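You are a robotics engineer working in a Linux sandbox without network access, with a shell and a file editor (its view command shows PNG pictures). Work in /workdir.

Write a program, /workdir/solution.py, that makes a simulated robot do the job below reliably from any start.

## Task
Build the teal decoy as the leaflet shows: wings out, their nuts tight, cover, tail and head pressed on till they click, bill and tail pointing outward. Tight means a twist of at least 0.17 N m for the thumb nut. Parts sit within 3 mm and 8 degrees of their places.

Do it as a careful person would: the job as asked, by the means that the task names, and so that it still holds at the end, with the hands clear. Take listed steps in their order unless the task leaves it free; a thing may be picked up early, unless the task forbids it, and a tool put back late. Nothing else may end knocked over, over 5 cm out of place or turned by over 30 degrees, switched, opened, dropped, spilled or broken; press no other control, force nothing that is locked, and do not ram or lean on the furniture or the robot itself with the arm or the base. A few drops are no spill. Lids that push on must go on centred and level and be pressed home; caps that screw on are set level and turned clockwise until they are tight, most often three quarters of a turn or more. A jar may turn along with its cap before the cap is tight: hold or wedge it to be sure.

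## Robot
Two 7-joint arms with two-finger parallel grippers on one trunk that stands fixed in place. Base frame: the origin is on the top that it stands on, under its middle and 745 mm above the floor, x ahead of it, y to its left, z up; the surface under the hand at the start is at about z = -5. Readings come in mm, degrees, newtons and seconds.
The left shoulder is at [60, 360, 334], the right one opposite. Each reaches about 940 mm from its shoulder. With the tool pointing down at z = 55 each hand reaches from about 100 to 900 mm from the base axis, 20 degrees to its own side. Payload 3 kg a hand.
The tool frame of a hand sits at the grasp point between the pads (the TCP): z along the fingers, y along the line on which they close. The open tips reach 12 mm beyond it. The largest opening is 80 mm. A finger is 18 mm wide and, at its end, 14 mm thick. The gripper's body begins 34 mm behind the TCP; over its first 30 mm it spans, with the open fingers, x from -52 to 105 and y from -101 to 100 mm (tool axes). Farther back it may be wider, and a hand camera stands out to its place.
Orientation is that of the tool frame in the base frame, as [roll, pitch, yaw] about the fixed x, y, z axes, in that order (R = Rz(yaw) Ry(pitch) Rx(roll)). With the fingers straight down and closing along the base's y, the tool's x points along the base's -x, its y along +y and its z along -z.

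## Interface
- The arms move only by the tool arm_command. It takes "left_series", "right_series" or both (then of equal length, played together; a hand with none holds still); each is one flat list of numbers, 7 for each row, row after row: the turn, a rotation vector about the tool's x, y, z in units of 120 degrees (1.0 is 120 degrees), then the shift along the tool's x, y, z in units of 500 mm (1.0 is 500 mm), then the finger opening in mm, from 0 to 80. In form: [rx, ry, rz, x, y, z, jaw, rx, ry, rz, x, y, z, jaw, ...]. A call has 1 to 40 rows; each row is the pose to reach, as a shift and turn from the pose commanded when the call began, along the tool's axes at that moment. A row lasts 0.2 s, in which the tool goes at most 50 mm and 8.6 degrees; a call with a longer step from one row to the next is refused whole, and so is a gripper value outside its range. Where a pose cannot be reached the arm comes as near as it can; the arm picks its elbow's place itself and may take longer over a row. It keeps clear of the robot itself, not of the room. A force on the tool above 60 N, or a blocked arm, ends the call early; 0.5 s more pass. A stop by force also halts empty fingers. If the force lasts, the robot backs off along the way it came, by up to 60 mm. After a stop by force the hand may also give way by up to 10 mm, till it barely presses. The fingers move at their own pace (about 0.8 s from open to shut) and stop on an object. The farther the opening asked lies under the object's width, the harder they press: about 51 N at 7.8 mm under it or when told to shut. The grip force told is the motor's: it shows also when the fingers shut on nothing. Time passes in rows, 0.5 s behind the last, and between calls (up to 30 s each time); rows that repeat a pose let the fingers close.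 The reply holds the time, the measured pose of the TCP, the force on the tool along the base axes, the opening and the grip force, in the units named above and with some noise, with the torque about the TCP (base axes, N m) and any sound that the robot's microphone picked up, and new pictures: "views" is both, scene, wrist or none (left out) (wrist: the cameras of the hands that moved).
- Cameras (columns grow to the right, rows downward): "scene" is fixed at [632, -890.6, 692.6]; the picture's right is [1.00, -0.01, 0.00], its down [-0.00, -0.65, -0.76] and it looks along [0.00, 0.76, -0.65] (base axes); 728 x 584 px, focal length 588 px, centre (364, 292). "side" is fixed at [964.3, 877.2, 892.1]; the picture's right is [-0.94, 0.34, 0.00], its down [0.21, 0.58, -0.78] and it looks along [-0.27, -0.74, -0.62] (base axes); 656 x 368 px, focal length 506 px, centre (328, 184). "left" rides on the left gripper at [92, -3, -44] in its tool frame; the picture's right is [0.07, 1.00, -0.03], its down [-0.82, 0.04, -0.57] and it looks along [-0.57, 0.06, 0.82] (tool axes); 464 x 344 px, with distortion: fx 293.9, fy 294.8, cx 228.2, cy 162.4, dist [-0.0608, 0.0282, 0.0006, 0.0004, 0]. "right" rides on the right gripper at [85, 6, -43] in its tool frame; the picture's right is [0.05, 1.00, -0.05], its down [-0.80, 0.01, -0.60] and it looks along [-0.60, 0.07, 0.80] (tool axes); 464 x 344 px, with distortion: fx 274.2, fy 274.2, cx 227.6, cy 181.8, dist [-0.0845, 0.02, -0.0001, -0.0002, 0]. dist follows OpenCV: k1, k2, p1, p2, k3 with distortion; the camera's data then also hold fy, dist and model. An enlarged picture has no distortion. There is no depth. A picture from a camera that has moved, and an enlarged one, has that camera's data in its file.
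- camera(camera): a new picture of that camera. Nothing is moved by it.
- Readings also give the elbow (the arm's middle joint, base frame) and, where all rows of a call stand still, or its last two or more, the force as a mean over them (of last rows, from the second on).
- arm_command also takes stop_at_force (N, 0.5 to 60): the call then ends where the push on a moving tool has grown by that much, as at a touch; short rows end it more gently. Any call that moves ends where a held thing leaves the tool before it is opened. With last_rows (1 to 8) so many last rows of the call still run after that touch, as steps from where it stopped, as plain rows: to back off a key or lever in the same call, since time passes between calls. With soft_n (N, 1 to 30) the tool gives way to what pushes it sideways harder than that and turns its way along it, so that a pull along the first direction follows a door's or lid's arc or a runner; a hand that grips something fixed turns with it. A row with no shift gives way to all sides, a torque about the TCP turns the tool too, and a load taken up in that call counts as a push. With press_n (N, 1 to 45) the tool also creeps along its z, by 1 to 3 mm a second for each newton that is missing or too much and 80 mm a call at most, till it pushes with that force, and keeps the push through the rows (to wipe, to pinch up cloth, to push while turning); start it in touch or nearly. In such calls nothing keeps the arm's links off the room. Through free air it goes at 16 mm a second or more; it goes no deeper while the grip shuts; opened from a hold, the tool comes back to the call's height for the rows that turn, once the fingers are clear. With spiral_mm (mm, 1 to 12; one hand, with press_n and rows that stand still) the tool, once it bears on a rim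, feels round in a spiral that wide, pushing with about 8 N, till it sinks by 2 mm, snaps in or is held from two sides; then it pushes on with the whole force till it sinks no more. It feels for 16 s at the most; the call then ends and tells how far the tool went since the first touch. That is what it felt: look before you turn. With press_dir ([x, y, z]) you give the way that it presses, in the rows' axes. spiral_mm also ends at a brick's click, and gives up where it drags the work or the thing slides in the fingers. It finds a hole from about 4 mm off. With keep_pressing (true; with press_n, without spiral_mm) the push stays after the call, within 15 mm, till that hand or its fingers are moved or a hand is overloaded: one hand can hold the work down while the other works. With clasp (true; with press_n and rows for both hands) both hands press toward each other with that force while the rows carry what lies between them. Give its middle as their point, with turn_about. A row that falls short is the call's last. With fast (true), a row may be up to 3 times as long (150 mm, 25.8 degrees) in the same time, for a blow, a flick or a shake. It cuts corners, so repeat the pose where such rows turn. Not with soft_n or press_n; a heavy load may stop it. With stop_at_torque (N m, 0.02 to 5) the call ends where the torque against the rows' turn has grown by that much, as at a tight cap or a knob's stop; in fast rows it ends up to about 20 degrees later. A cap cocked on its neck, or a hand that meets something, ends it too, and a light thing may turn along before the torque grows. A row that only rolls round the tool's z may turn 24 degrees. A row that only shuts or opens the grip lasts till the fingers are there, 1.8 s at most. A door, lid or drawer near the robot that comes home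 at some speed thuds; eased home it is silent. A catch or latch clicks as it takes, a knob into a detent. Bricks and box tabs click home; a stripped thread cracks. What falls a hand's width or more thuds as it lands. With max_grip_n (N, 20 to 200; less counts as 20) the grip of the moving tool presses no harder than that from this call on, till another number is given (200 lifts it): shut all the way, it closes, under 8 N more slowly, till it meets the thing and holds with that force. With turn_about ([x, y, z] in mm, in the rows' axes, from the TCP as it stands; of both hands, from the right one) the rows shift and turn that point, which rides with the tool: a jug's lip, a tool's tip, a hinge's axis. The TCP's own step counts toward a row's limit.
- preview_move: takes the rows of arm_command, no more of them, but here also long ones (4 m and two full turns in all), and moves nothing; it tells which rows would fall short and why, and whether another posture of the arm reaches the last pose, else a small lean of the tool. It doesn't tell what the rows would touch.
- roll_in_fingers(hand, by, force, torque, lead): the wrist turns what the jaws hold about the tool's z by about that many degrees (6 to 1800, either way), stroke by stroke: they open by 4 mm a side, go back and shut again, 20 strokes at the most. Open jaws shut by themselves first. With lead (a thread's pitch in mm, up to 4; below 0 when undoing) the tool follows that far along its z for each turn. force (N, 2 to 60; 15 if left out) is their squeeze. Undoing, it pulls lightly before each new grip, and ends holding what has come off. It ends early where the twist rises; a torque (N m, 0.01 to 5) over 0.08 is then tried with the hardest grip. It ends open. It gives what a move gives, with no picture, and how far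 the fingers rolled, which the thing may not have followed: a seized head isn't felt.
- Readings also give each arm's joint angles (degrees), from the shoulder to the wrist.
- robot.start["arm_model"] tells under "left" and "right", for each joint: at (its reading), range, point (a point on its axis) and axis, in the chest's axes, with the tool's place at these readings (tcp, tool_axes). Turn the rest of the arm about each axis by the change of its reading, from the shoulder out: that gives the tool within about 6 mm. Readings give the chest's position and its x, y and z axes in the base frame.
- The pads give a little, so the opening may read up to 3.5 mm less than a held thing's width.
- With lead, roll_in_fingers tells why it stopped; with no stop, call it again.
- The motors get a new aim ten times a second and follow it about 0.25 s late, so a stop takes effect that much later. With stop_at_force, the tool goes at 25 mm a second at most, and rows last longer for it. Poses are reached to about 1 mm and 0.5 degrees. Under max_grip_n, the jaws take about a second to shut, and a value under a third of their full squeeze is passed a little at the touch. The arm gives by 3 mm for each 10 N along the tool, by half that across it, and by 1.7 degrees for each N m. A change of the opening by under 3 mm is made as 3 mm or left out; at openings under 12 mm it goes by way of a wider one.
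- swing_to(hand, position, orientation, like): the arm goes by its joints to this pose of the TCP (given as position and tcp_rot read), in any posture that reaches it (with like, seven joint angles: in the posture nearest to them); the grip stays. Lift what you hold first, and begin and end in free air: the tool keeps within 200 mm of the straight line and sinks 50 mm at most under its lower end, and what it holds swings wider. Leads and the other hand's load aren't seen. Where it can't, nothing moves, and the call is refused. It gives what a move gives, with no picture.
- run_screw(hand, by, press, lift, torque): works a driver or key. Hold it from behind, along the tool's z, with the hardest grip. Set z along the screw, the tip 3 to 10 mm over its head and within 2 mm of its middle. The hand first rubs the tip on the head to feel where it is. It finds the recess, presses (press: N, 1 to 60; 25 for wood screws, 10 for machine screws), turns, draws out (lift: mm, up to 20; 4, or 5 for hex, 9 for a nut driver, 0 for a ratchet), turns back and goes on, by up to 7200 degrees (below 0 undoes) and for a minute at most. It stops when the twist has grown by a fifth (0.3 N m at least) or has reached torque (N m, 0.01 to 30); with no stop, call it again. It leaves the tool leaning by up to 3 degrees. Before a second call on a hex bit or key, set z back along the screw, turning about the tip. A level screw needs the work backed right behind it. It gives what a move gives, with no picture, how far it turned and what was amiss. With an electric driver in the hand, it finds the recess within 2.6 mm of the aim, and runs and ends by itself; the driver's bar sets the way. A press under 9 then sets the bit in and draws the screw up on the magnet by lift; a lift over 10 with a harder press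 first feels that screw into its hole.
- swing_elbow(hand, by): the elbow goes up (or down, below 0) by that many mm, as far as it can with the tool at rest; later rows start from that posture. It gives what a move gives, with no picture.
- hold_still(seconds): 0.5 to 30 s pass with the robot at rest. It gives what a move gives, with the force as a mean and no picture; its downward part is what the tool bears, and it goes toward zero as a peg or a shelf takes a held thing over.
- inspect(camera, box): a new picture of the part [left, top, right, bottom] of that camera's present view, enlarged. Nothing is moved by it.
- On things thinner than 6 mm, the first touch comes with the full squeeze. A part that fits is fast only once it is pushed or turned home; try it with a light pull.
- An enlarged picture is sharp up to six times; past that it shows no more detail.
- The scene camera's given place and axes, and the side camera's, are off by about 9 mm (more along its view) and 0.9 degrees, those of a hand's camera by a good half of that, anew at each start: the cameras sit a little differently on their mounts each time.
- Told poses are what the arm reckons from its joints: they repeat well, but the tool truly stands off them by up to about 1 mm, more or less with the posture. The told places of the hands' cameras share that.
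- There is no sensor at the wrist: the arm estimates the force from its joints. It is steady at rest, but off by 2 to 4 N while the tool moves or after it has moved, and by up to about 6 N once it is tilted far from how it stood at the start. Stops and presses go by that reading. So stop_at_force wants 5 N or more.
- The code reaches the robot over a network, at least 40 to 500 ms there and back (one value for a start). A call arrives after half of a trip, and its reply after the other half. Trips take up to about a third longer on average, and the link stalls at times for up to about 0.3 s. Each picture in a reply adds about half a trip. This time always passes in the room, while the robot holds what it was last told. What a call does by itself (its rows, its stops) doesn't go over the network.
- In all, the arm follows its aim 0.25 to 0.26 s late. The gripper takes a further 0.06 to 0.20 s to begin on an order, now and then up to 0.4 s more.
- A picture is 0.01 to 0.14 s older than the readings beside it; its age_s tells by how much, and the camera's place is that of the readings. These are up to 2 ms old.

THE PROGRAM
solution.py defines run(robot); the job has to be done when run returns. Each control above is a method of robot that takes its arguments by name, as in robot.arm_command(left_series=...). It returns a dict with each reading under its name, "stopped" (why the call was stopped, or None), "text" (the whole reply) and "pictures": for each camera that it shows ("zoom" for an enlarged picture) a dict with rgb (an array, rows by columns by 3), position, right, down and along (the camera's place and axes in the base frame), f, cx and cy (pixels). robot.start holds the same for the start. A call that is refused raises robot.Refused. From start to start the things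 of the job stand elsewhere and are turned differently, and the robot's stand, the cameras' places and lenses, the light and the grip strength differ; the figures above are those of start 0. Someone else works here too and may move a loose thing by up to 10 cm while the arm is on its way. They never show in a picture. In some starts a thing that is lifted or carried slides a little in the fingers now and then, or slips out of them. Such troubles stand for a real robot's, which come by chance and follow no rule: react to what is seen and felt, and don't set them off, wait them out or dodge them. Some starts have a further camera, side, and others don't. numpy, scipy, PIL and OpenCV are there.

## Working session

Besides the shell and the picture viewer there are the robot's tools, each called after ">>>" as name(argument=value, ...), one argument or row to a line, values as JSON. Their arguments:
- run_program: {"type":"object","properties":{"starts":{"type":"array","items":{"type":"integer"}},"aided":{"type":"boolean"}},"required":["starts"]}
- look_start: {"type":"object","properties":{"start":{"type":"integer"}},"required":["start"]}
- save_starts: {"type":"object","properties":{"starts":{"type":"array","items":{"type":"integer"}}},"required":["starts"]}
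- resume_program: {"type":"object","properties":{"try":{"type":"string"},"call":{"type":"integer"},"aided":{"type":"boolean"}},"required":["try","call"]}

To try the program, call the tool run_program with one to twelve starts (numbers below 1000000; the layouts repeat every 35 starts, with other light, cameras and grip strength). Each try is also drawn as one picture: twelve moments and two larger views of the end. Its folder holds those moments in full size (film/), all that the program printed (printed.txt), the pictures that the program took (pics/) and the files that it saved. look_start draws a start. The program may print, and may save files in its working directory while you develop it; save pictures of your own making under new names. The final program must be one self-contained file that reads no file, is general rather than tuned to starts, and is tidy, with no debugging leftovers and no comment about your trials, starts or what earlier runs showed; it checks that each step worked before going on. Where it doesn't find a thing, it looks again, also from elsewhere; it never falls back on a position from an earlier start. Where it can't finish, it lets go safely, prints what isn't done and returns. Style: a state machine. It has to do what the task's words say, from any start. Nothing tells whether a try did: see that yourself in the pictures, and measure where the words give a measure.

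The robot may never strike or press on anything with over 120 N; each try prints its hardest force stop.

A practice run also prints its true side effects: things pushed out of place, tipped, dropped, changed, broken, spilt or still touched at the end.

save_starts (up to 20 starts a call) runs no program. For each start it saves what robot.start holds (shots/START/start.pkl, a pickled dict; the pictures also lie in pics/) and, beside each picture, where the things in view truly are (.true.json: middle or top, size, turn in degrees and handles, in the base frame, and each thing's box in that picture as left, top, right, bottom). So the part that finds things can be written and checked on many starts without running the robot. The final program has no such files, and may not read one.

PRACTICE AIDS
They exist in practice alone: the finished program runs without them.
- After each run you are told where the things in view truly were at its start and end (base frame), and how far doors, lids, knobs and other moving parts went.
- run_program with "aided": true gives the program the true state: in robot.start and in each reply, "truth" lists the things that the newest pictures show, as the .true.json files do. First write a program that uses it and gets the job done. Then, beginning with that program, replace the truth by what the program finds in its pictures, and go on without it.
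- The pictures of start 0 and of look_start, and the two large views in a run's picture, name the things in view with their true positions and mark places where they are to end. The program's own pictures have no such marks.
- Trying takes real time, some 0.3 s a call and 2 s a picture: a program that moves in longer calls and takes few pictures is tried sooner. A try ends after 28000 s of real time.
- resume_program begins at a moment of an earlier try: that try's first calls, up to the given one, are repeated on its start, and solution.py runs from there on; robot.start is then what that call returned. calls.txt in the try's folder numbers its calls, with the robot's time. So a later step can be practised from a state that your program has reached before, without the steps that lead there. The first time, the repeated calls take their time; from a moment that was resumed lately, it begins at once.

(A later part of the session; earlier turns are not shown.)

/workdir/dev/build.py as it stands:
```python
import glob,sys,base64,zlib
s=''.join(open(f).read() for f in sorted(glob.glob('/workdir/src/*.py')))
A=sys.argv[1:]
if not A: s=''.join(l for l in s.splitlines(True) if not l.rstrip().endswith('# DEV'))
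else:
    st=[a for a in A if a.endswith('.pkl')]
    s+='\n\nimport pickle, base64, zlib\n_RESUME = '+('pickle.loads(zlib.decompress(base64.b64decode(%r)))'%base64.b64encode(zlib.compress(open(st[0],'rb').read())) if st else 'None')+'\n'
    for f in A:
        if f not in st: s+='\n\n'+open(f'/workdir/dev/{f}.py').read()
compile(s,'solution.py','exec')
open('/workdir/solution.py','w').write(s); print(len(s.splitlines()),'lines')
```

```bash
cd /workdir && cat src/c_vision.py dev/logwrap.py dev/sub.py && ls dev && python3 dev/build.py logwrap
```

```text
# ---------------------------------------------------------------- fitting shapes to pictures

class View:
    """An enlarged (so undistorted) picture; mount corrects the pose that its camera reports."""

    def __init__(self, picture, mount, blockers=()):
        self.rgb, self.mount, self.blockers = picture['rgb'], mount, list(blockers)
        self.told = camera_pose(picture)
        self.f, self.centre = picture['f'], np.array([picture['cx'], picture['cy']]) - 0.5
        self.size = np.array(self.rgb.shape[1::-1])
        self.smooth = cv2.GaussianBlur(self.rgb.astype(np.float32), (0, 0), 0.9)
        self.slopes = [cv2.Sobel(self.smooth, cv2.CV_32F, 1 - k, k, scale=0.125) for k in (0, 1)]

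    @property
    def pose(self):
        return self.told @ self.mount

    def project(self, points):
        local = carry(invert(self.pose), points)
        return self.f * local[..., :2] / np.maximum(local[..., 2:], 1) + self.centre

    def holds(self, pixels, border=3):
        return ((pixels > border) & (pixels < self.size - 1 - border)).all(-1)

    def shows(self, points, blockers=()):
        seen = self.holds(self.project(points))
        for shape, T in self.blockers + list(blockers):
            back = invert(T)
            seen &= ~shape.hides(carry(back, points), carry(back, self.pose[:3, 3]), 0.8)
        return seen


def camera_pose(picture):
    axes = np.array([picture['right'], picture['down'], picture['along']]).T
    return frame(picture['position'], Rotation.from_matrix(axes).as_matrix())


def read(image, pixels):
    where = np.ascontiguousarray(pixels, np.float32)
    return cv2.remap(image, where, None, cv2.INTER_LINEAR, borderMode=cv2.BORDER_REPLICATE)


class Match:
    """For samples of a shape's outline, the picture's edges that run alike within reach (mm)."""

    def __init__(self, shape, T, view, reach, blockers=(), count=260):
        self.view = view
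        camera = view.pose
        index, fraction, weights, outward = shape.outline(carry(invert(T), camera[:3, 3]), count)
        points = carry(T, shape.on_edges(index, fraction))
        seen = view.shows(points, blockers)
        self.share = seen.mean() if len(seen) else 0.0
        self.index, self.fraction, self.weights = index[seen], fraction[seen], weights[seen]
        self.points = points = points[seen]
        if len(points) == 0:
            return
        self.pixels = view.project(points)
        tangent = unit(view.project(carry(T, shape.on_edges(self.index, self.fraction + 0.01))) - self.pixels)
        self.across = across = tangent @ [[0, 1], [-1, 0]]
        local = carry(invert(camera), points)
        self.pixel = np.median(local[:, 2]) / view.f
        self.normals = np.c_[across, -(across * local[:, :2]).sum(1) / local[:, 2]] @ camera[:3, :3].T
        half = int(np.ceil(reach / self.pixel)) + 3
        steps = np.arange(-half, half + 1)
        where = self.pixels[:, None] + steps[:, None] * across[:, None]
        gx, gy = (sum(read(g, where + t * tangent[:, None]) for t in (-2, 0, 2)) / 3 for g in view.slopes)
        nx, ny = across[:, 0, None, None], across[:, 1, None, None]
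        rise = gx * nx + gy * ny
        steep, stray = (rise ** 2).sum(-1), ((gy * nx - gx * ny) ** 2).sum(-1)
        inside = shape.contrast[self.index] * np.sign((outward[seen] @ T[:3, :3].T * self.normals).sum(1))[:, None]
        fitting = np.where((rise * inside[:, None]).sum(-1) > 0, 0.3, 1)
        slope = np.sqrt(steep)
        before, here, after = slope[:, :-2], slope[:, 1:-1], slope[:, 2:]
        floor = 1.6 + 0.012 * read(view.smooth, where).mean(-1)
        strength = (steep / (steep + floor ** 2) * (0.7 + 0.3 * slope / (slope + 8))
                    * (steep / (steep + stray + 1e-6)) ** 6 * fitting * view.holds(where, 1))[:, 1:-1]
        strength = strength * ((here >= before) & (here > after))
        place = steps[1:-1] + 0.5 * (after - before) / np.maximum(2 * here - before - after, 1e-6)
        best = np.argsort(-strength, axis=1)[:, :min(6, half)]
        self.strengths = np.take_along_axis(strength, best, 1)
        self.offsets = np.clip(np.take_along_axis(place, best, 1), -half, half) * local[:, 2:] / view.f

    def slope_of(self, origin):
        """How the samples move across their edges with a twist about the origin."""
        return np.c_[self.normals, np.cross(self.points - origin, self.normals)]

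    def support(self, moved=0.0, within=0.3):
        width = np.hypot(within, self.pixel) * np.where(self.weights < 0.5, 2, 1)
        miss = (self.offsets - np.reshape(moved, (-1, 1))) / width[:, None]
        return (self.strengths * np.exp(-0.5 * miss ** 2)).max(1)


def agree(matches, J, sigma, drift, reach, search):
    """The step of the unknowns that lays most samples on edges, given their spread and drift so far."""
    columns = min(m.offsets.shape[1] for m in matches)
    offsets = np.vstack([m.offsets[:, :columns] for m in matches])
    strengths = np.vstack([m.strengths[:, :columns] for m in matches])
    weights = np.concatenate([m.weights for m in matches])
    pixel = np.concatenate([np.full(len(m.points), m.pixel) for m in matches])

    def settle(step, widths):
        for width in widths:
            width = np.hypot(width, 0.7 * pixel)
            miss = offsets - (J @ step)[:, None]
            odds = strengths ** 2 * np.exp(-0.5 * (miss / width[:, None]) ** 2)
            total = odds.sum(1)
            trust = weights * odds.max(1) / (odds.max(1) + 0.15) / (3 * width ** 2)
            goal = (odds * offsets).sum(1) / (total + 1e-9)
            step = np.linalg.solve(J.T * trust @ J + np.diag(sigma ** -2.0),
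                                   J.T @ (trust * goal) - drift / sigma ** 2)
        merit = (np.sqrt(weights) * odds.max(1)).sum() - (((step + drift) / sigma) ** 2).sum()
        return merit, step

    widths = reach * np.array([0.5, 0.35, 0.25, 0.18, 0.12, 0.08, 0.08])
    results = [settle(np.zeros(len(sigma)), widths), settle(np.zeros(len(sigma)), widths[3:])]
    if search:
        scatter = np.linalg.inv(J.T @ J / len(J) / (0.3 * reach) ** 2 + np.diag(sigma ** -2.0))
        trials = np.random.default_rng(0).standard_normal((1500, len(sigma))) @ np.linalg.cholesky(scatter).T
        grid = np.linspace(-1.5 * reach, 1.5 * reach, 49)
        table = (strengths[:, None] * np.exp(-0.5 * ((offsets[:, None] - grid[:, None]) / (0.12 * reach)) ** 2)).max(2)
        cells = np.clip(np.rint(trials @ J.T / (grid[1] - grid[0])).astype(int) + 24, 0, 48)
        merits = table[np.arange(len(J)), cells] @ np.sqrt(weights)
        results += [settle(trials[k], widths[3:]) for k in np.argsort(-merits)[:6]]
    return max(results, key=lambda r: r[0])[1]


ARM_ERROR = spread(0.35, 0.35, 0.06, 0.06)


def fit(shape, guess, views, sigma, reach=6.0, blockers=(), slack=1.0, mount_sigma=None, count=260):
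    """Lays a shape on the pictures' edges; gives its pose, the share of its outline found, and its scale.

    Each picture may be off by the arm's error (times slack).  With mount_sigma the cameras' mounts are
    corrected in place and the shape's scale is found too.
    """
    centre = frame(shape.middle)
    start = guess @ centre
    T, scale, sized = start, 1.0, shape
    mounts = list({id(v.mount): v.mount for v in views}.values()) if mount_sigma is not None else []
    stations = list({tuple(np.round(v.told[:3, 3] / 4)) for v in views})
    slack = slack if len(stations) > 1 else 1e-3
    reaches = [reach, max(reach / 2, 2.0), 2.0, 1.5] if reach > 2 else [reach, 1.5]
    for k, reach in enumerate(reaches):
        pose = T @ frame(-sized.middle)
        matches = [Match(sized, pose, v, reach + slack, blockers, count) for v in views]
        matches = [m for m in matches if len(m.points) > 8]
        if not matches:
            return guess, 0.0, 1.0
        blocks = []
        for m in matches:
            camera = m.view.pose
            of_camera = -m.slope_of(camera[:3, 3])
            of_mount = np.c_[of_camera[:, :3] @ camera[:3, :3], of_camera[:, 3:] @ camera[:3, :3]]
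            station = tuple(np.round(m.view.told[:3, 3] / 4))
            blocks.append(np.hstack([m.slope_of(T[:3, 3]), (m.normals * (m.points - T[:3, 3])).sum(1)[:, None]]
                                    + [of_mount * (m.view.mount is mount) for mount in mounts]
                                    + [of_camera * (station == s) for s in stations]))
        sigmas = np.r_[sigma, 0.03 if mounts else 1e-6, np.ravel([mount_sigma] * len(mounts)),
                       np.tile(slack * ARM_ERROR, len(stations))]
        drift = np.r_[twist_between(start, T), scale - 1, np.ravel([twist_between(np.eye(4), m) for m in mounts]),
                      np.zeros(6 * len(stations))]
        step = agree(matches, np.vstack(blocks), sigmas, drift, reach, search=reach > 2)
        T = nudge(T, step[:6])
        for j, mount in enumerate(mounts):
            mount[:] = mount @ nudge(np.eye(4), step[7 + 6 * j:13 + 6 * j])
        if mounts:
            scale *= 1 + step[6]
            sized = shape.scaled(scale)
    found = np.concatenate([m.support(J @ step) for m, J in zip(matches, blocks)])
    weights = np.sqrt(np.concatenate([m.weights for m in matches]))
    return T @ frame(-sized.middle), found @ weights / (weights.sum() + 3), scale


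def fit_part(part, guess, views, blockers, count=260):
    """The best fit of a loose part, among the ways round that look alike, and its merit."""
    for sigma, reach in ((spread(4, 4, 6, 6), 8), (spread(2, 2, 3, 3), 3)):
        fits = [fit(part.shape, guess @ twin, views, sigma, reach, blockers, count=count) for twin in part.twins]
        guess, merit, _ = max(fits, key=lambda f: f[1])
    return part.squared(guess), merit


def calibrate(shape, guess, views):
    """Finds the cameras' mounts (in place) from pictures of a level thing; gives its pose, merit and scale."""
    mounts = list({id(v.mount): v.mount for v in views}.values())
    mount_sigma = spread(5, 10, 0.6, 0.6)
    keys = np.array([[60, 0, 0], [-60, 0, 0], [0, 40, 10], [0, -40, 10]])
    fits = [fit(shape, guess, [v], spread(6, 6, 0.5, 1.5), reach=14)[0] for v in views]
    fits = [fit(shape, T, [v], spread(8, 8, 0.5, 1), reach=4) for v, T in zip(views, fits)]
    seen = [(v, v.project(carry(T, keys)), merit) for v, (T, merit, _) in zip(views, fits)]
    sigma = np.r_[spread(20, 20, 0.01, 5), 0.03, np.tile(mount_sigma, len(mounts))]

    def misses(x):
        for mount, twist in zip(mounts, x[7:].reshape(-1, 6)):
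            mount[:] = nudge(np.eye(4), twist)
        points = carry(nudge(guess, x[:6]), keys * (1 + x[6]))
        return np.r_[np.ravel([(v.project(points) - pixels) * 1000 / v.f * merit for v, pixels, merit in seen]),
                     x / sigma]

    x = least_squares(misses, np.zeros(len(sigma)), x_scale=sigma, loss='soft_l1').x
    misses(x)
    T, merit, scale = fit(shape.scaled(1 + x[6]), nudge(guess, x[:6]), views, spread(2, 2, 0.01, 1), reach=2,
                          mount_sigma=mount_sigma)
    return T, merit, scale * (1 + x[6])
# ---- development wrapper ----
import pickle as _pickle, time as _time, sys as _sys
np.set_printoptions(precision=2, suppress=True, linewidth=200, legacy='1.25')
class _Log:
    def __init__(s, robot):
        s._r = robot; s.start = robot.start; s.Refused = robot.Refused
        s._f = open('log.pkl', 'wb'); s.n = 0; s.t = 0; s._put('start', {}, robot.start)
    def _put(s, name, kw, r):
        q = dict(r); q['pictures'] = {k: dict(v, rgb=cv2.imencode('.png', v['rgb'])[1]) for k, v in r.get('pictures', {}).items()}
        _pickle.dump((name, kw, q), s._f); s._f.flush()
    def __getattr__(s, name):
        def call(**kw):
            try: r = getattr(s._r, name)(**kw)
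            except s.Refused as e: s._put('refused', kw, {'text': str(e)}); raise
            s.n += 1; s._put(name, kw, r); s.t = r.get('time_s', s.t)
            if name not in ('inspect', 'camera'):
                extra = [l for l in r['text'].splitlines() if not l.startswith(('left_', 'right_', 'time_s', 'chest', 'left joints allow', 'right joints allow'))]
                if extra: print('      [%d %s]' % (s.n, name), ' | '.join(extra)[:330])
            return r
        return call
def _traced(name):
    f = getattr(Job, name)
    def g(self):
        print('%s %s  #%d t=%.0f' % (name.upper(), self.part.name if self.part else '', self.robot.n, self.robot.t))
        b = self.bench
        if name == 'choose':
            _pickle.dump(dict(model={k: b.arms[0].readings[k] for k in ('arm_model', 'chest position', 'chest axes')}, mounts=[a.mount for a in b.arms], body=b.body, table=b.table, scale=b.hull.radius / body_shape().radius,
                parts=[(p.pose, p.mounted) for p in b.parts], fixtures=b.fixtures, spots=b.spots, leaflet=self.leaflet, n=self.robot.n), open('state_%d.pkl' % self.robot.n, 'wb'))
        if name == 'survey' and _RESUME:
            R = _RESUME; b.body, b.table, b.hull, b.parts, b.fixtures, b.spots, self.leaflet = R['body'], R['table'], b.hull.scaled(R['scale']), kit(R['scale']), R['fixtures'], R['spots'], R['leaflet']
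            for a, m in zip(b.arms, R['mounts']): a.mount[:] = m
            for p, (T, m) in zip(b.parts, R['parts']): p.pose, p.mounted = T, m
            return State.CHOOSE
        return f(self)
    setattr(Job, name, g)
for _s in State:
    if hasattr(Job, _s.name.lower()): _traced(_s.name.lower())
_run = run
def run(robot):
    log = _Log(robot)
    if _RESUME: log.start = {**_RESUME['model'], **robot.start}; log.n = _RESUME['n']
    t = _time.time()
    out = _sys.stdout; _sys.stdout = open('out.txt', 'w', buffering=1)
    try:
        _run(log)
    finally:
        _sys.stdout = out; L = open('out.txt').readlines()
        print('troubles %d | %s | real %.0f cpu %.0f' % (sum(l.startswith('Trouble') for l in L), L[-1].strip()[-200:], _time.time() - t, _time.process_time()))
def sub(p,*pairs):
    s=open(p).read()
    for a,b in zip(pairs[::2],pairs[1::2]):
        assert s.count(a)==1,(p,a,s.count(a)); s=s.replace(a,b)
    open(p,'w').write(s)
build.py
collect.py
data.py
dims.py
env.py
exp_nut.py
fit_body.py
fit_parts.py
handpic.py
iktest.py
lib0.py
logs.py
logwrap.py
montage.py
sub.py
sv.py
t1.py
t10.py
t11.py
t12.py
t13.py
t14.py
t15.py
t16.py
t17.py
t2.py
t3.py
t4.py
t5.py
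t6.py
t7.py
t8.py
t9.py
tab.py
tab2.py
1802 lines
```

>>> run_program(
  starts=[7,14,20,2,22,8],
  aided=true,
)

```text
start 7: the program ran to its end; ended at 1114 s after 404 calls; force stops 0; side effects: none; picture: runs/019_start7/film.png
truly, at the start (base frame, mm): teal decoy body middle [602.0, -20.0, 44.0], turned 19.0 degrees; decoy battery pack middle [629.0, 192.0, 35.0], turned 80.0 degrees; wing motor middle [675.0, 326.0, 29.0], turned 118.0 degrees; remote receiver middle [581.0, 355.0, 25.0], turned 165.0 degrees; decoy wing middle [546.0, -305.0, 15.0], turned -80.0 degrees; decoy wing middle [573.0, -199.0, 14.0], turned 70.0 degrees; back cover middle [514.0, 144.0, 14.0], turned 11.0 degrees; thumb nut middle [754.0, -247.0, 3.0], turned 166.0 degrees; thumb nut middle [666.0, -297.0, 15.0], turned -1.0 degrees; decoy tail middle [456.0, 312.0, 22.0], turned 58.0 degrees; decoy head middle [467.0, 236.0, 25.0], turned -17.0 degrees; orange parts board middle [548.0, 269.0, 1.0], turned 80.0 degrees; wing board middle [583.0, -268.0, 5.0], turned 83.0 degrees
truly, at the end (base frame, mm): teal decoy body middle [602.0, -20.0, 44.0], turned 19.0 degrees; decoy battery pack middle [576.0, -29.0, 48.0], turned 20.0 degrees; wing motor middle [610.0, -16.0, 54.0], turned -161.0 degrees; remote receiver middle [637.0, -7.0, 59.0], turned 19.0 degrees; decoy wing middle [546.0, -305.0, 15.0], turned -80.0 degrees; decoy wing middle [573.0, -199.0, 14.0], turned 70.0 degrees; back cover middle [532.0, 122.0, 7.0], turned 11.0 degrees; thumb nut middle [754.0, -247.0, 3.0], turned 166.0 degrees; thumb nut middle [666.0, -297.0, 15.0], turned -1.0 degrees; decoy tail middle [362.0, 302.0, 10.0], turned 85.0 degrees; decoy head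 middle [392.0, -117.0, 14.0], turned -180.0 degrees; orange t-shirt middle [477.0, 679.0, 23.0], its own corners (two of the hem, then the upper outer ends) [[532.0, 555.0, -3.0], [487.0, 778.0, -3.0], [386.0, 667.0, -1.0], [440.0, 599.0, -4.0]], the middle of its top edge [398.0, 698.0, 8.0], 18% lying open; orange parts board middle [548.0, 269.0, 1.0], turned 80.0 degrees; wing board middle [583.0, -268.0, 5.0], turned 83.0 degrees
troubles 3 | Not done: cover, right wing, left wing, right nut, left nut, tail, head | real 1061 cpu 131

start 14: the program ran to its end; ended at 1798 s after 669 calls; force stops 0; side effects: td body on the floor; td battery on the floor; td head on the floor; td wing board was pushed out of place; td nut port was turned back after it was tightened; picture: runs/019_start14/film.png
truly, at the start (base frame, mm): teal decoy body middle [493.0, 81.0, 41.0], turned -106.0 degrees; decoy battery pack middle [625.0, 495.0, 33.0], turned -122.0 degrees; wing motor middle [670.0, 287.0, 15.0], turned -27.0 degrees; remote receiver middle [708.0, 422.0, -1.0], turned 96.0 degrees; decoy wing middle [508.0, -136.0, 13.0], turned -88.0 degrees; decoy wing middle [711.0, -62.0, -3.0], turned -178.0 degrees; back cover middle [555.0, 392.0, 17.0], turned -74.0 degrees; thumb nut middle [702.0, -279.0, 0.0], turned -35.0 degrees; thumb nut middle [662.0, -161.0, 13.0], turned 162.0 degrees; decoy tail middle [427.0, 443.0, 20.0], turned 159.0 degrees; decoy head middle [486.0, 331.0, 24.0], turned 86.0 degrees; wing board middle [569.0, -173.0, 2.0], turned 107.0 degrees; orange parts board middle [545.0, 403.0, -1.0], turned 100.0 degrees
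truly, at the end (base frame, mm): teal decoy body middle [441.0, -1075.0, -699.0], turned -96.0 degrees; decoy battery pack middle [444.0, -1049.0, -695.0], turned 84.0 degrees; wing motor middle [440.0, -1084.0, -689.0], turned -96.0 degrees; remote receiver middle [437.0, -1112.0, -684.0], turned 84.0 degrees; decoy wing middle [555.0, -1092.0, -670.0], turned -99.0 degrees; decoy wing middle [327.0, -1058.0, -670.0], turned -100.0 degrees; back cover middle [441.0, -1076.0, -672.0], turned 84.0 degrees; thumb nut middle [399.0, -1063.0, -656.0], turned 45.0 degrees; thumb nut middle [485.0, -1073.0, -656.0], turned -113.0 degrees; decoy tail middle [430.0, -1185.0, -669.0], turned -94.0 degrees; decoy head middle [451.0, -559.0, -729.0], turned 155.0 degrees; wing board middle [600.0, -277.0, 2.0], turned 141.0 degrees; orange parts board middle [545.0, 403.0, -1.0], turned 100.0 degrees; orange t-shirt middle [476.0, 764.0, 20.0], its own corners (two of the hem, then the upper outer ends) [[532.0, 641.0, -6.0], [484.0, 864.0, -6.0], [384.0, 751.0, -4.0], [439.0, 684.0, -6.0]], the middle of its top edge [396.0, 782.0, 5.0], 18% lying open
troubles 11 | [668 arm_command] heard: thud, thud | real 2017 cpu 120

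start 20: the program ran to its end; ended at 1293 s after 397 calls; force stops 0; side effects: none; picture: runs/019_start20/film.png
truly, at the start (base frame, mm): teal decoy body middle [627.0, 53.0, 39.0], turned 95.0 degrees; decoy battery pack middle [628.0, 327.0, 31.0], turned 179.0 degrees; wing motor middle [580.0, 450.0, 25.0], turned 132.0 degrees; remote receiver middle [575.0, 258.0, 20.0], turned 143.0 degrees; decoy wing middle [527.0, -234.0, 8.0], turned -74.0 degrees; decoy wing middle [680.0, -153.0, 2.0], turned -71.0 degrees; back cover middle [529.0, 367.0, 14.0], turned -99.0 degrees; thumb nut middle [640.0, -277.0, 9.0], turned 164.0 degrees; thumb nut middle [536.0, -163.0, 9.0], turned -125.0 degrees; decoy tail middle [427.0, 435.0, 18.0], turned 18.0 degrees; decoy head middle [433.0, 259.0, 19.0], turned -55.0 degrees; orange parts board middle [526.0, 358.0, -4.0], turned 87.0 degrees; wing board middle [567.0, -196.0, -2.0], turned 84.0 degrees; decoy leaflet middle [194.0, -8.0, 123.0], turned 91.0 degrees
truly, at the end (base frame, mm): teal decoy body middle [626.0, 51.0, 39.0], turned 95.0 degrees; decoy battery pack middle [629.0, 24.0, 44.0], turned 95.0 degrees; wing motor middle [626.0, 60.0, 50.0], turned 95.0 degrees; remote receiver middle [623.0, 90.0, 55.0], turned 95.0 degrees; decoy wing middle [510.0, 41.0, 70.0], turned 95.0 degrees; decoy wing middle [743.0, 62.0, 70.0], turned 95.0 degrees; back cover middle [626.0, 52.0, 67.0], turned -85.0 degrees; thumb nut middle [671.0, 48.0, 84.0], turned -55.0 degrees; thumb nut middle [583.0, 39.0, 84.0], turned 15.0 degrees; decoy tail middle [616.0, 164.0, 71.0], turned 95.0 degrees; decoy head middle [636.0, -54.0, 87.0], turned 95.0 degrees; orange t-shirt middle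 [445.0, 711.0, 18.0], its own corners (two of the hem, then the upper outer ends) [[506.0, 590.0, -8.0], [450.0, 811.0, -9.0], [354.0, 695.0, -6.0], [412.0, 630.0, -9.0]], the middle of its top edge [365.0, 727.0, 3.0], 18% lying open; orange parts board middle [526.0, 358.0, -4.0], turned 87.0 degrees
troubles 0 | The decoy is built. | real 1427 cpu 69

start 2: the program ran to its end; ended at 1649 s after 536 calls; force stops 0; side effects: none; picture: runs/019_start2/film.png
truly, at the start (base frame, mm): teal decoy body middle [547.0, 53.0, 41.0], turned 1.0 degrees; decoy battery pack middle [812.0, 312.0, 7.0], turned -94.0 degrees; wing motor middle [737.0, 370.0, 28.0], turned -62.0 degrees; remote receiver middle [723.0, 289.0, 23.0], turned 164.0 degrees; decoy wing middle [533.0, -362.0, 6.0], turned 130.0 degrees; decoy wing middle [507.0, -213.0, 11.0], turned -68.0 degrees; back cover middle [642.0, 327.0, 17.0], turned -27.0 degrees; thumb nut middle [670.0, -252.0, 11.0], turned -77.0 degrees; thumb nut middle [635.0, -179.0, 11.0], turned -119.0 degrees; decoy tail middle [551.0, 400.0, 21.0], turned 25.0 degrees; decoy head middle [521.0, 299.0, 24.0], turned -61.0 degrees; orange parts board middle [620.0, 357.0, -1.0], turned 90.0 degrees; wing board middle [557.0, -255.0, 1.0], turned 98.0 degrees; orange t-shirt middle [604.0, 709.0, 20.0], its own corners (two of the hem, then the upper outer ends) [[640.0, 578.0, -5.0], [629.0, 806.0, -6.0], [512.0, 710.0, -3.0], [555.0, 635.0, -6.0]], the middle of its top edge [529.0, 739.0, 6.0], 18% lying open
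truly, at the end (base frame, mm): teal decoy body middle [545.0, 51.0, 41.0], turned 1.0 degrees; decoy battery pack middle [519.0, 50.0, 46.0], turned -179.0 degrees; wing motor middle [554.0, 51.0, 52.0], turned 0.0 degrees; remote receiver middle [583.0, 51.0, 57.0], turned -179.0 degrees; decoy wing middle [545.0, 166.0, 71.0], turned 0.0 degrees; decoy wing middle [547.0, -64.0, 71.0], turned 0.0 degrees; back cover middle [546.0, 51.0, 68.0], turned 1.0 degrees; thumb nut middle [538.0, 7.0, 85.0], turned 104.0 degrees; thumb nut middle [537.0, 94.0, 85.0], turned 24.0 degrees; decoy tail middle [656.0, 52.0, 72.0], turned 0.0 degrees; decoy head middle [442.0, 50.0, 88.0], turned 0.0 degrees; orange t-shirt middle [604.0, 709.0, 20.0], its own corners (two of the hem, then the upper outer ends) [[640.0, 578.0, -5.0], [629.0, 806.0, -6.0], [512.0, 710.0, -3.0], [555.0, 635.0, -6.0]], the middle of its top edge [529.0, 739.0, 6.0], 18% lying open; orange parts board middle [620.0, 357.0, -1.0], turned 90.0 degrees; wing board middle [557.0, -255.0, 1.0], turned 98.0 degrees
truly, parts that move: brown card box right side turns from 90 (shut) to 0 (open) degrees: -0 at the start, -0 to -0 on the way, -0 at the end; brown card box right front ear turns from 90 (shut) to 0 (open) degrees: -0 at the start, -0 to -0 on the way, -0 at the end
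troubles 3 | The decoy is built. | real 1809 cpu 103

start 22: the program did not end by itself; ended at 152 s after 67 calls; force stops 0; side effects: none; picture: runs/019_start22/film.png
truly, at the start (base frame, mm): teal decoy body middle [555.0, 21.0, 43.0], turned -168.0 degrees; decoy battery pack middle [634.0, 384.0, 34.0], turned 13.0 degrees; wing motor middle [689.0, 492.0, 11.0], turned -88.0 degrees; remote receiver middle [549.0, 461.0, 23.0], turned -123.0 degrees; decoy wing middle [546.0, -301.0, 14.0], turned 105.0 degrees; decoy wing middle [561.0, -188.0, 14.0], turned -121.0 degrees; back cover middle [542.0, 379.0, 17.0], turned -50.0 degrees; thumb nut middle [696.0, -280.0, 14.0], turned 88.0 degrees; thumb nut middle [687.0, -166.0, 14.0], turned 159.0 degrees; decoy tail middle [381.0, 406.0, 21.0], turned 65.0 degrees; decoy head middle [525.0, 212.0, 13.0], turned -147.0 degrees; wing board middle [590.0, -220.0, 4.0], turned 91.0 degrees; orange parts board middle [509.0, 376.0, 0.0], turned 111.0 degrees
truly, at the end (base frame, mm): teal decoy body middle [555.0, 21.0, 43.0], turned -168.0 degrees; decoy battery pack middle [634.0, 384.0, 34.0], turned 13.0 degrees; wing motor middle [689.0, 492.0, 11.0], turned -88.0 degrees; remote receiver middle [549.0, 461.0, 23.0], turned -123.0 degrees; decoy wing middle [546.0, -301.0, 14.0], turned 105.0 degrees; decoy wing middle [561.0, -188.0, 14.0], turned -121.0 degrees; back cover middle [542.0, 379.0, 17.0], turned -50.0 degrees; thumb nut middle [696.0, -280.0, 14.0], turned 88.0 degrees; thumb nut middle [687.0, -166.0, 14.0], turned 159.0 degrees; decoy tail middle [381.0, 406.0, 21.0], turned 65.0 degrees; decoy head middle [525.0, 212.0, 13.0], turned -147.0 degrees

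start 8: the program ran to its end; ended at 1626 s after 514 calls; force stops 0; side effects: none; picture: runs/019_start8/film.png
truly, at the start (base frame, mm): teal decoy body middle [668.0, 52.0, 47.0], turned -94.0 degrees; decoy battery pack middle [691.0, 421.0, 39.0], turned 59.0 degrees; wing motor middle [773.0, 387.0, 14.0], turned -76.0 degrees; remote receiver middle [680.0, 214.0, 15.0], turned 86.0 degrees; decoy wing middle [546.0, -309.0, 17.0], turned 120.0 degrees; decoy wing middle [513.0, -197.0, 16.0], turned 93.0 degrees; back cover middle [594.0, 328.0, 22.0], turned 118.0 degrees; thumb nut middle [709.0, -166.0, 5.0], turned 24.0 degrees; thumb nut middle [698.0, -242.0, 5.0], turned -43.0 degrees; decoy tail middle [501.0, 387.0, 26.0], turned 55.0 degrees; decoy head middle [525.0, 210.0, 16.0], turned -112.0 degrees; orange parts board middle [574.0, 343.0, 4.0], turned 91.0 degrees; wing board middle [546.0, -265.0, 7.0], turned 99.0 degrees
truly, at the end (base frame, mm): teal decoy body middle [716.0, 73.0, 47.0], turned -77.0 degrees; decoy battery pack middle [710.0, 100.0, 52.0], turned 103.0 degrees; wing motor middle [717.0, 64.0, 58.0], turned -77.0 degrees; remote receiver middle [724.0, 35.0, 63.0], turned 103.0 degrees; decoy wing middle [831.0, 99.0, 78.0], turned -78.0 degrees; decoy wing middle [600.0, 47.0, 78.0], turned -78.0 degrees; back cover middle [716.0, 72.0, 75.0], turned 103.0 degrees; thumb nut middle [758.0, 91.0, 92.0], turned -67.0 degrees; thumb nut middle [670.0, 71.0, 92.0], turned -110.0 degrees; decoy tail middle [741.0, -38.0, 79.0], turned -77.0 degrees; decoy head middle [693.0, 177.0, 96.0], turned -77.0 degrees; orange t-shirt middle [521.0, 698.0, 25.0], its own corners (two of the hem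, then the upper outer ends) [[571.0, 572.0, -1.0], [534.0, 797.0, -1.0], [429.0, 689.0, 1.0], [481.0, 619.0, -2.0]], the middle of its top edge [443.0, 720.0, 10.0], 18% lying open; orange parts board middle [574.0, 343.0, 4.0], turned 91.0 degrees; wing board middle [546.0, -265.0, 7.0], turned 99.0 degrees
troubles 2 | The decoy is built. | real 1709 cpu 109
```

```bash
cd /workdir && cat runs/019_start22/printed.txt | tail -20; cat runs/019_start22/out.txt | cut -c1-220; echo ------; cut -c1-200 runs/019_start7/out.txt
```

```text
SURVEY   #2 t=0
   calibrated 0.66 1.005 [553.86  21.5   59.51]
   found right wing 0.72 [ 545.02 -300.6    14.48] 1
   found left wing 0.76 [ 560.08 -188.2    14.46] 1
------
SURVEY   #2 t=0
   calibrated 0.68 0.999 [602.  -18.7  59.2]
   found right wing 0.75 [ 545.78 -304.59   15.44] 1
   found left wing 0.76 [ 572.27 -198.87   13.46] 4
   found cover 0.70 [513.23 144.2   14.5 ] 10
   found head 0.67 [465.35 235.89  25.76] 94
   found tail 0.68 [454.8  311.54  22.8 ] 1
   found battery 0.65 [628.11 191.55  34.39] 0
   found motor 0.54 [675.02 326.61  25.87] 0
   found receiver 0.61 [579.61 354.77  24.57] 179
   found right nut 0.60 [ 752.14 -246.1     2.66] 178
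   found left nut 0.53 [ 665.41 -295.7    14.78] 2
CHOOSE   #62 t=128
EXAMINE battery  #62 t=128
   examined 0.82 [628.14 192.04  35.05] 0.0
PLAN battery  #66 t=168
   plan False [('left', 0.3, 40.0, 0), ('left', 1.7, 1.6, 0)]
PICK battery  #66 t=168
   last look 0.83 [0.27 0.29 0.2  0.08 0.07 0.06]
   took 27.3 27.8 [0.8 0.2 1.6] [0.93 0.41]
ALIGN battery  #72 t=181
   body merit 0.57 [-0.23 -0.   -0.72 -0.03  0.03 -0.1 ]
   body merit 0.69 [ 0.72  0.11  0.99  0.   -0.    0.09]
   held merit 0.79 0.79 [-0.04 -0.46  2.4   0.18  0.09 -0.3 ]
SEAT battery  #77 t=194
      [78 arm_command] stopped in row 35 (left hand): the force on the tool changed by as much as was asked; the commanded pose now lies on the row's line, as far along as the tool got
   short -0.3 [0.3 0.7 3.1] [-0.09 -0.59 -0.28]
CHECK battery  #80 t=204
   body merit 0.72 [-0.49 -0.19 -0.51  0.02  0.01  0.06]
   body merit 0.69 [ 0.1  -0.4  -0.55 -0.    0.06 -0.01]
   check 0.77 [-0.56 -0.29  0.11  0.01  0.17  0.29]
CHOOSE battery  #85 t=219
EXAMINE motor  #85 t=219
   examined 0.79 [673.95 326.1   29.64] 0.3
PLAN motor  #89 t=229
   plan False [('left', 0.8, 38.4, 0), ('left', 1.8, 2.7, 0)]
PICK motor  #89 t=229
   last look 0.78 [ 0.14  0.3  -0.16  0.06  0.03 -0.  ]
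   took 32.2 32.6 [ 1.1 -0.5  1.9] [0.3  0.25]
ALIGN motor  #95 t=241
      [96 arm_command] heard: thud | stopped in row 16 (left hand): the held thing left the tool; the commanded pose is now the measured one
Trouble: the motor slipped out of the left hand
RECOVER motor  #96 t=245
   body anew [0.54 0.33 0.54 0.33 0.32 0.54 0.54 0.32] [-0.29  0.2   0.69  0.01 -0.1  -0.09]
SEARCH motor  #104 t=276
   found right wing 0.75 [ 545.87 -304.44   15.87] 1
   found left wing 0.76 [ 572.29 -198.87   13.78] 4
   found cover 0.70 [513.07 144.25  14.53] 9
   found head 0.66 [465.15 235.9   25.89] 94
   found tail 0.67 [454.59 311.53  22.95] 1
   found receiver 0.60 [579.41 354.75  24.73] 1
   found right nut 0.61 [ 753.03 -245.93    1.64] 178
   found left nut 0.57 [ 665.65 -295.62   14.82] 2
   found motor 0.64 [637.63  81.59   8.24] 89
CHOOSE motor  #137 t=320
EXAMINE motor  #137 t=320
   examined 0.74 [638.13  82.47   9.68] 90.2
PLAN motor  #141 t=360
   plan False [('left', 1.4, 4.5, 15), ('right', 1.8, 2.7, 72), ('right', 1.8, 2.7, 0)]
PICK motor  #141 t=360
   last look 0.77 [-0.23 -0.3  -0.52  0.21 -0.04  0.05]
   took 32.8 32.6 [0.7 0.7 2.4] [0.35 0.31]
HAND_OVER motor  #150 t=387
   held merit 0.82 0.81 [-1.05 -0.29  0.54 -0.25 -0.01 -0.33]
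   took 32.2 32.6 [ 0.9 -3.5  1. ] [1.27 0.32]
ALIGN motor  #163 t=419
   body merit 0.63 [0.04 0.06 0.09 0.01 0.05 0.1 ]
   body merit 0.53 [ 0.21  0.39  0.09  0.    0.   -0.08]
   held merit 0.76 0.76 [-0.17  0.16  0.17 -0.14 -0.04 -0.25]
SEAT motor  #168 t=437
      [169 arm_command] stopped in row 29 (right hand): the force on the tool changed by as much as was asked; the commanded pose now lies on the row's line, as far along as the tool got
   short -0.1 [ 0.1 -2.8 -0.3] [ 0.41  0.57 -0.13]
CHECK motor  #171 t=446
   body merit 0.64 [-0.23 -0.26 -0.47 -0.02  0.01 -0.05]
   body merit 0.59 [0.03 0.13 0.9  0.   0.   0.05]
   check 0.61 [-0.03 -0.47  0.04  0.06 -0.66 -0.05]
CHOOSE motor  #176 t=462
EXAMINE receiver  #176 t=462
   examined 0.84 [580.06 355.14  25.04] 0.2
PLAN receiver  #180 t=472
   plan False [('left', 0.3, 27.0, 0), ('left', 1.2, 3.2, 0)]
PICK receiver  #180 t=472
   last look 0.85 [-0.25 -0.18 -0.22 -0.04  0.06 -0.07]
   took 24.1 25.0 [0.  1.2 2.1] [0.55 0.34]
ALIGN receiver  #186 t=488
   body merit 0.59 [ 0.03 -0.53 -1.08 -0.04  0.05 -0.08]
   body merit 0.59 [ 0.4   0.23  0.29  0.02 -0.    0.17]
   held merit 0.82 0.82 [-0.9   0.24  0.12 -0.28 -0.25 -0.03]
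SEAT receiver  #192 t=509
      [193 arm_command] stopped in row 25 (left hand): the force on the tool changed by as much as was asked; the commanded pose now lies on the row's line, as far along as the tool got
   short 0.1 [-0.3  0.1  3.2] [-0.24 -0.83  0.06]
CHECK receiver  #195 t=517
   body merit 0.63 [-0.59 -0.01 -0.07  0.03 -0.01 -0.03]
   body merit 0.65 [ 0.12 -0.17 -0.24  0.02  0.01  0.04]
   check 0.72 [ 0.29 -0.53  0.08 -0.07  0.17 -0.12]
CHOOSE receiver  #200 t=531
EXAMINE cover  #200 t=531
   examined 0.81 [513.47 144.54  14.26] 10.0
PLAN cover  #204 t=540
   plan False [('right', 1.8, 4.2, 10), ('right', 1.6, 3.9, 0)]
PICK cover  #204 t=540
   last look 0.76 [-0.17  0.1   0.43  0.02 -0.04  0.06]
   took 49.3 49.9 [ 0.2 -3.   1.1] [0.91 0.28]
ALIGN cover  #211 t=563
      [212 arm_command] stopped in row 1 (right hand): the held thing left the tool; the commanded pose is now the measured one
Trouble: the cover slipped out of the right hand
RECOVER cover  #212 t=564
   body anew [0.48 0.29 0.48 0.29 0.48 0.29 0.48 0.29] [-0.05  0.23  0.13 -0.    0.   -0.07]
SEARCH cover  #222 t=601
   found right wing 0.76 [ 545.71 -304.65   15.53] 1
   found left wing 0.76 [ 572.23 -198.92   13.67] 4
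   found head 0.66 [465.17 235.84  25.74] 94
   found tail 0.67 [454.57 311.51  22.73] 1
   found right nut 0.59 [ 752.1  -246.14    2.75] 178
   found left nut 0.60 [ 665.53 -295.82   14.54] 2
   found cover 0.79 [530.44 122.72   7.8 ] 0
CHOOSE cover  #255 t=645
EXAMINE cover  #255 t=645
   examined 0.81 [531.02 122.63   7.13] 0.4
PLAN cover  #259 t=675
EXAMINE head  #259 t=675
   examined 0.70 [465.81 236.22  25.82] 93.7
PLAN head  #266 t=702
   plan True [('left', 0.6, 15.2, 4), ('left', 0.6, 15.0, 4)]
PICK head  #266 t=702
   last look 0.65 [ 0.31  0.23  0.17  0.14  0.08 -0.12]
   took 35.7 35.2 [0.3 0.1 2.5] [0.46 0.09]
SET_ASIDE head  #272 t=714
      [274 arm_command] stopped in row 17 (left hand): the force on the tool changed by as much as was asked; the commanded pose now lies on the row's line, as far along as the tool got
CHOOSE head  #276 t=723
EXAMINE cover  #276 t=723
   examined 0.81 [531.03 122.62   7.2 ] 0.4
PLAN cover  #280 t=732
EXAMINE head  #280 t=732
   examined 0.75 [391.84 124.37  13.92] 93.9
PLAN head  #284 t=742
   plan True [('right', 0.7, 12.9, 11), ('right', 0.7, 14.0, 11)]
PICK head  #284 t=742
   last look 0.77 [-0.29  0.22 -0.11 -0.03  0.03  0.04]
   took 36.0 35.9 [-0.1 -1.9  1.7] [0.46 0.43]
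SET_ASIDE head  #292 t=764
      [294 arm_command] stopped in row 19 (right hand): the force on the tool changed by as much as was asked; the commanded pose now lies on the row's line, as far along as the tool got
CHOOSE head  #296 t=775
EXAMINE cover  #296 t=775
   examined 0.83 [531.01 122.46   7.28] 0.4
PLAN cover  #301 t=793
EXAMINE head  #301 t=793
   examined 0.69 [393.97 125.52  13.76] 93.7
PLAN head  #305 t=803
   plan True [('left', 1.3, 13.9, 4), ('left', 0.7, 15.0, 4)]
PICK head  #305 t=803
   last look 0.76 [ 0.22 -0.17 -0.1   0.01  0.04  0.04]
   took 35.4 35.2 [0.8 0.8 2.5] [0.24 0.42]
SET_ASIDE head  #311 t=819
      [313 arm_command] stopped in row 19 (left hand): the force on the tool changed by as much as was asked; the commanded pose now lies on the row's line, as far along as the tool got
CHOOSE head  #315 t=831
EXAMINE cover  #315 t=831
   examined 0.88 [530.71 122.28   7.08] 0.3
PLAN cover  #319 t=842
EXAMINE head  #319 t=842
   examined 0.72 [393.06 123.24  13.87] 93.6
PLAN head  #325 t=865
   plan True [('left', 1.4, 5.3, 15), ('left', 1.2, 6.2, 16)]
PICK head  #325 t=865
   last look 0.73 [-0.37  0.09 -0.13 -0.08 -0.04 -0.1 ]
   took 34.8 35.2 [1.7 1.4 3.1] [0.88 0.08]
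SET_ASIDE head  #332 t=885
      [334 arm_command] stopped in row 20 (left hand): the force on the tool changed by as much as was asked; the commanded pose now lies on the row's line, as far along as the tool got
CHOOSE head  #336 t=896
EXAMINE cover  #336 t=896
   examined 0.82 [531.11 122.5    7.42] 0.3
PLAN cover  #340 t=907
EXAMINE tail  #340 t=907
   examined 0.73 [455.12 311.87  22.46] 0.1
PLAN tail  #344 t=917
   plan True [('right', 0.9, 6.0, 0), ('right', 1.0, 4.0, 0)]
PICK tail  #344 t=917
   last look 0.76 [-0.13  0.06 -0.08 -0.01 -0.04 -0.06]
   took 29.9 30.6 [ 0.  -0.9 -0.3] [0.37 0.32]
SET_ASIDE tail  #351 t=937
      [353 arm_command] stopped in row 17 (right hand): the force on the tool changed by as much as was asked; the commanded pose now lies on the row's line, as far along as the tool got
CHOOSE tail  #355 t=947
EXAMINE cover  #355 t=947
   examined 0.82 [531.03 122.51   7.04] 0.4
PLAN cover  #360 t=966
EXAMINE tail  #360 t=966
   examined 0.77 [360.27 300.81  10.72] 0.3
PLAN tail  #364 t=982
   plan True [('right', 1.3, 4.7, 0), ('right', 1.4, 4.0, 0)]
PICK tail  #364 t=982
   last look 0.72 [-0.38  0.01  0.19  0.12  0.05 -0.08]
   took 29.6 32.4 [ 0.2 -1.  -0.4] [0.37 0.47]
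SET_ASIDE tail  #372 t=1006
      [374 arm_command] stopped in row 17 (right hand): the force on the tool changed by as much as was asked; the commanded pose now lies on the row's line, as far along as the tool got
CHOOSE tail  #376 t=1014
EXAMINE cover  #376 t=1014
   examined 0.82 [531.07 122.59   7.13] 0.3
PLAN cover  #381 t=1033
EXAMINE tail  #381 t=1033
   examined 0.76 [358.97 301.34  10.69] 0.2
PLAN tail  #385 t=1049
   plan True [('right', 1.3, 4.6, 0), ('right', 1.4, 4.0, 0)]
PICK tail  #385 t=1049
   last look 0.75 [-0.05  0.14  0.19  0.06 -0.08 -0.15]
   took 29.6 32.4 [-0.4 -1.  -0.6] [0.55 0.28]
SET_ASIDE tail  #392 t=1073
      [394 arm_command] stopped in row 18 (right hand): the force on the tool changed by as much as was asked; the commanded pose now lies on the row's line, as far along as the tool got
CHOOSE tail  #396 t=1081
EXAMINE cover  #396 t=1081
   examined 0.82 [531.   122.41   7.26] 0.3
PLAN cover  #401 t=1100
Trouble: there is no way to handle the cover
GIVE_UP cover  #401 t=1100
Not done: cover, right wing, left wing, right nut, left nut, tail, head
```

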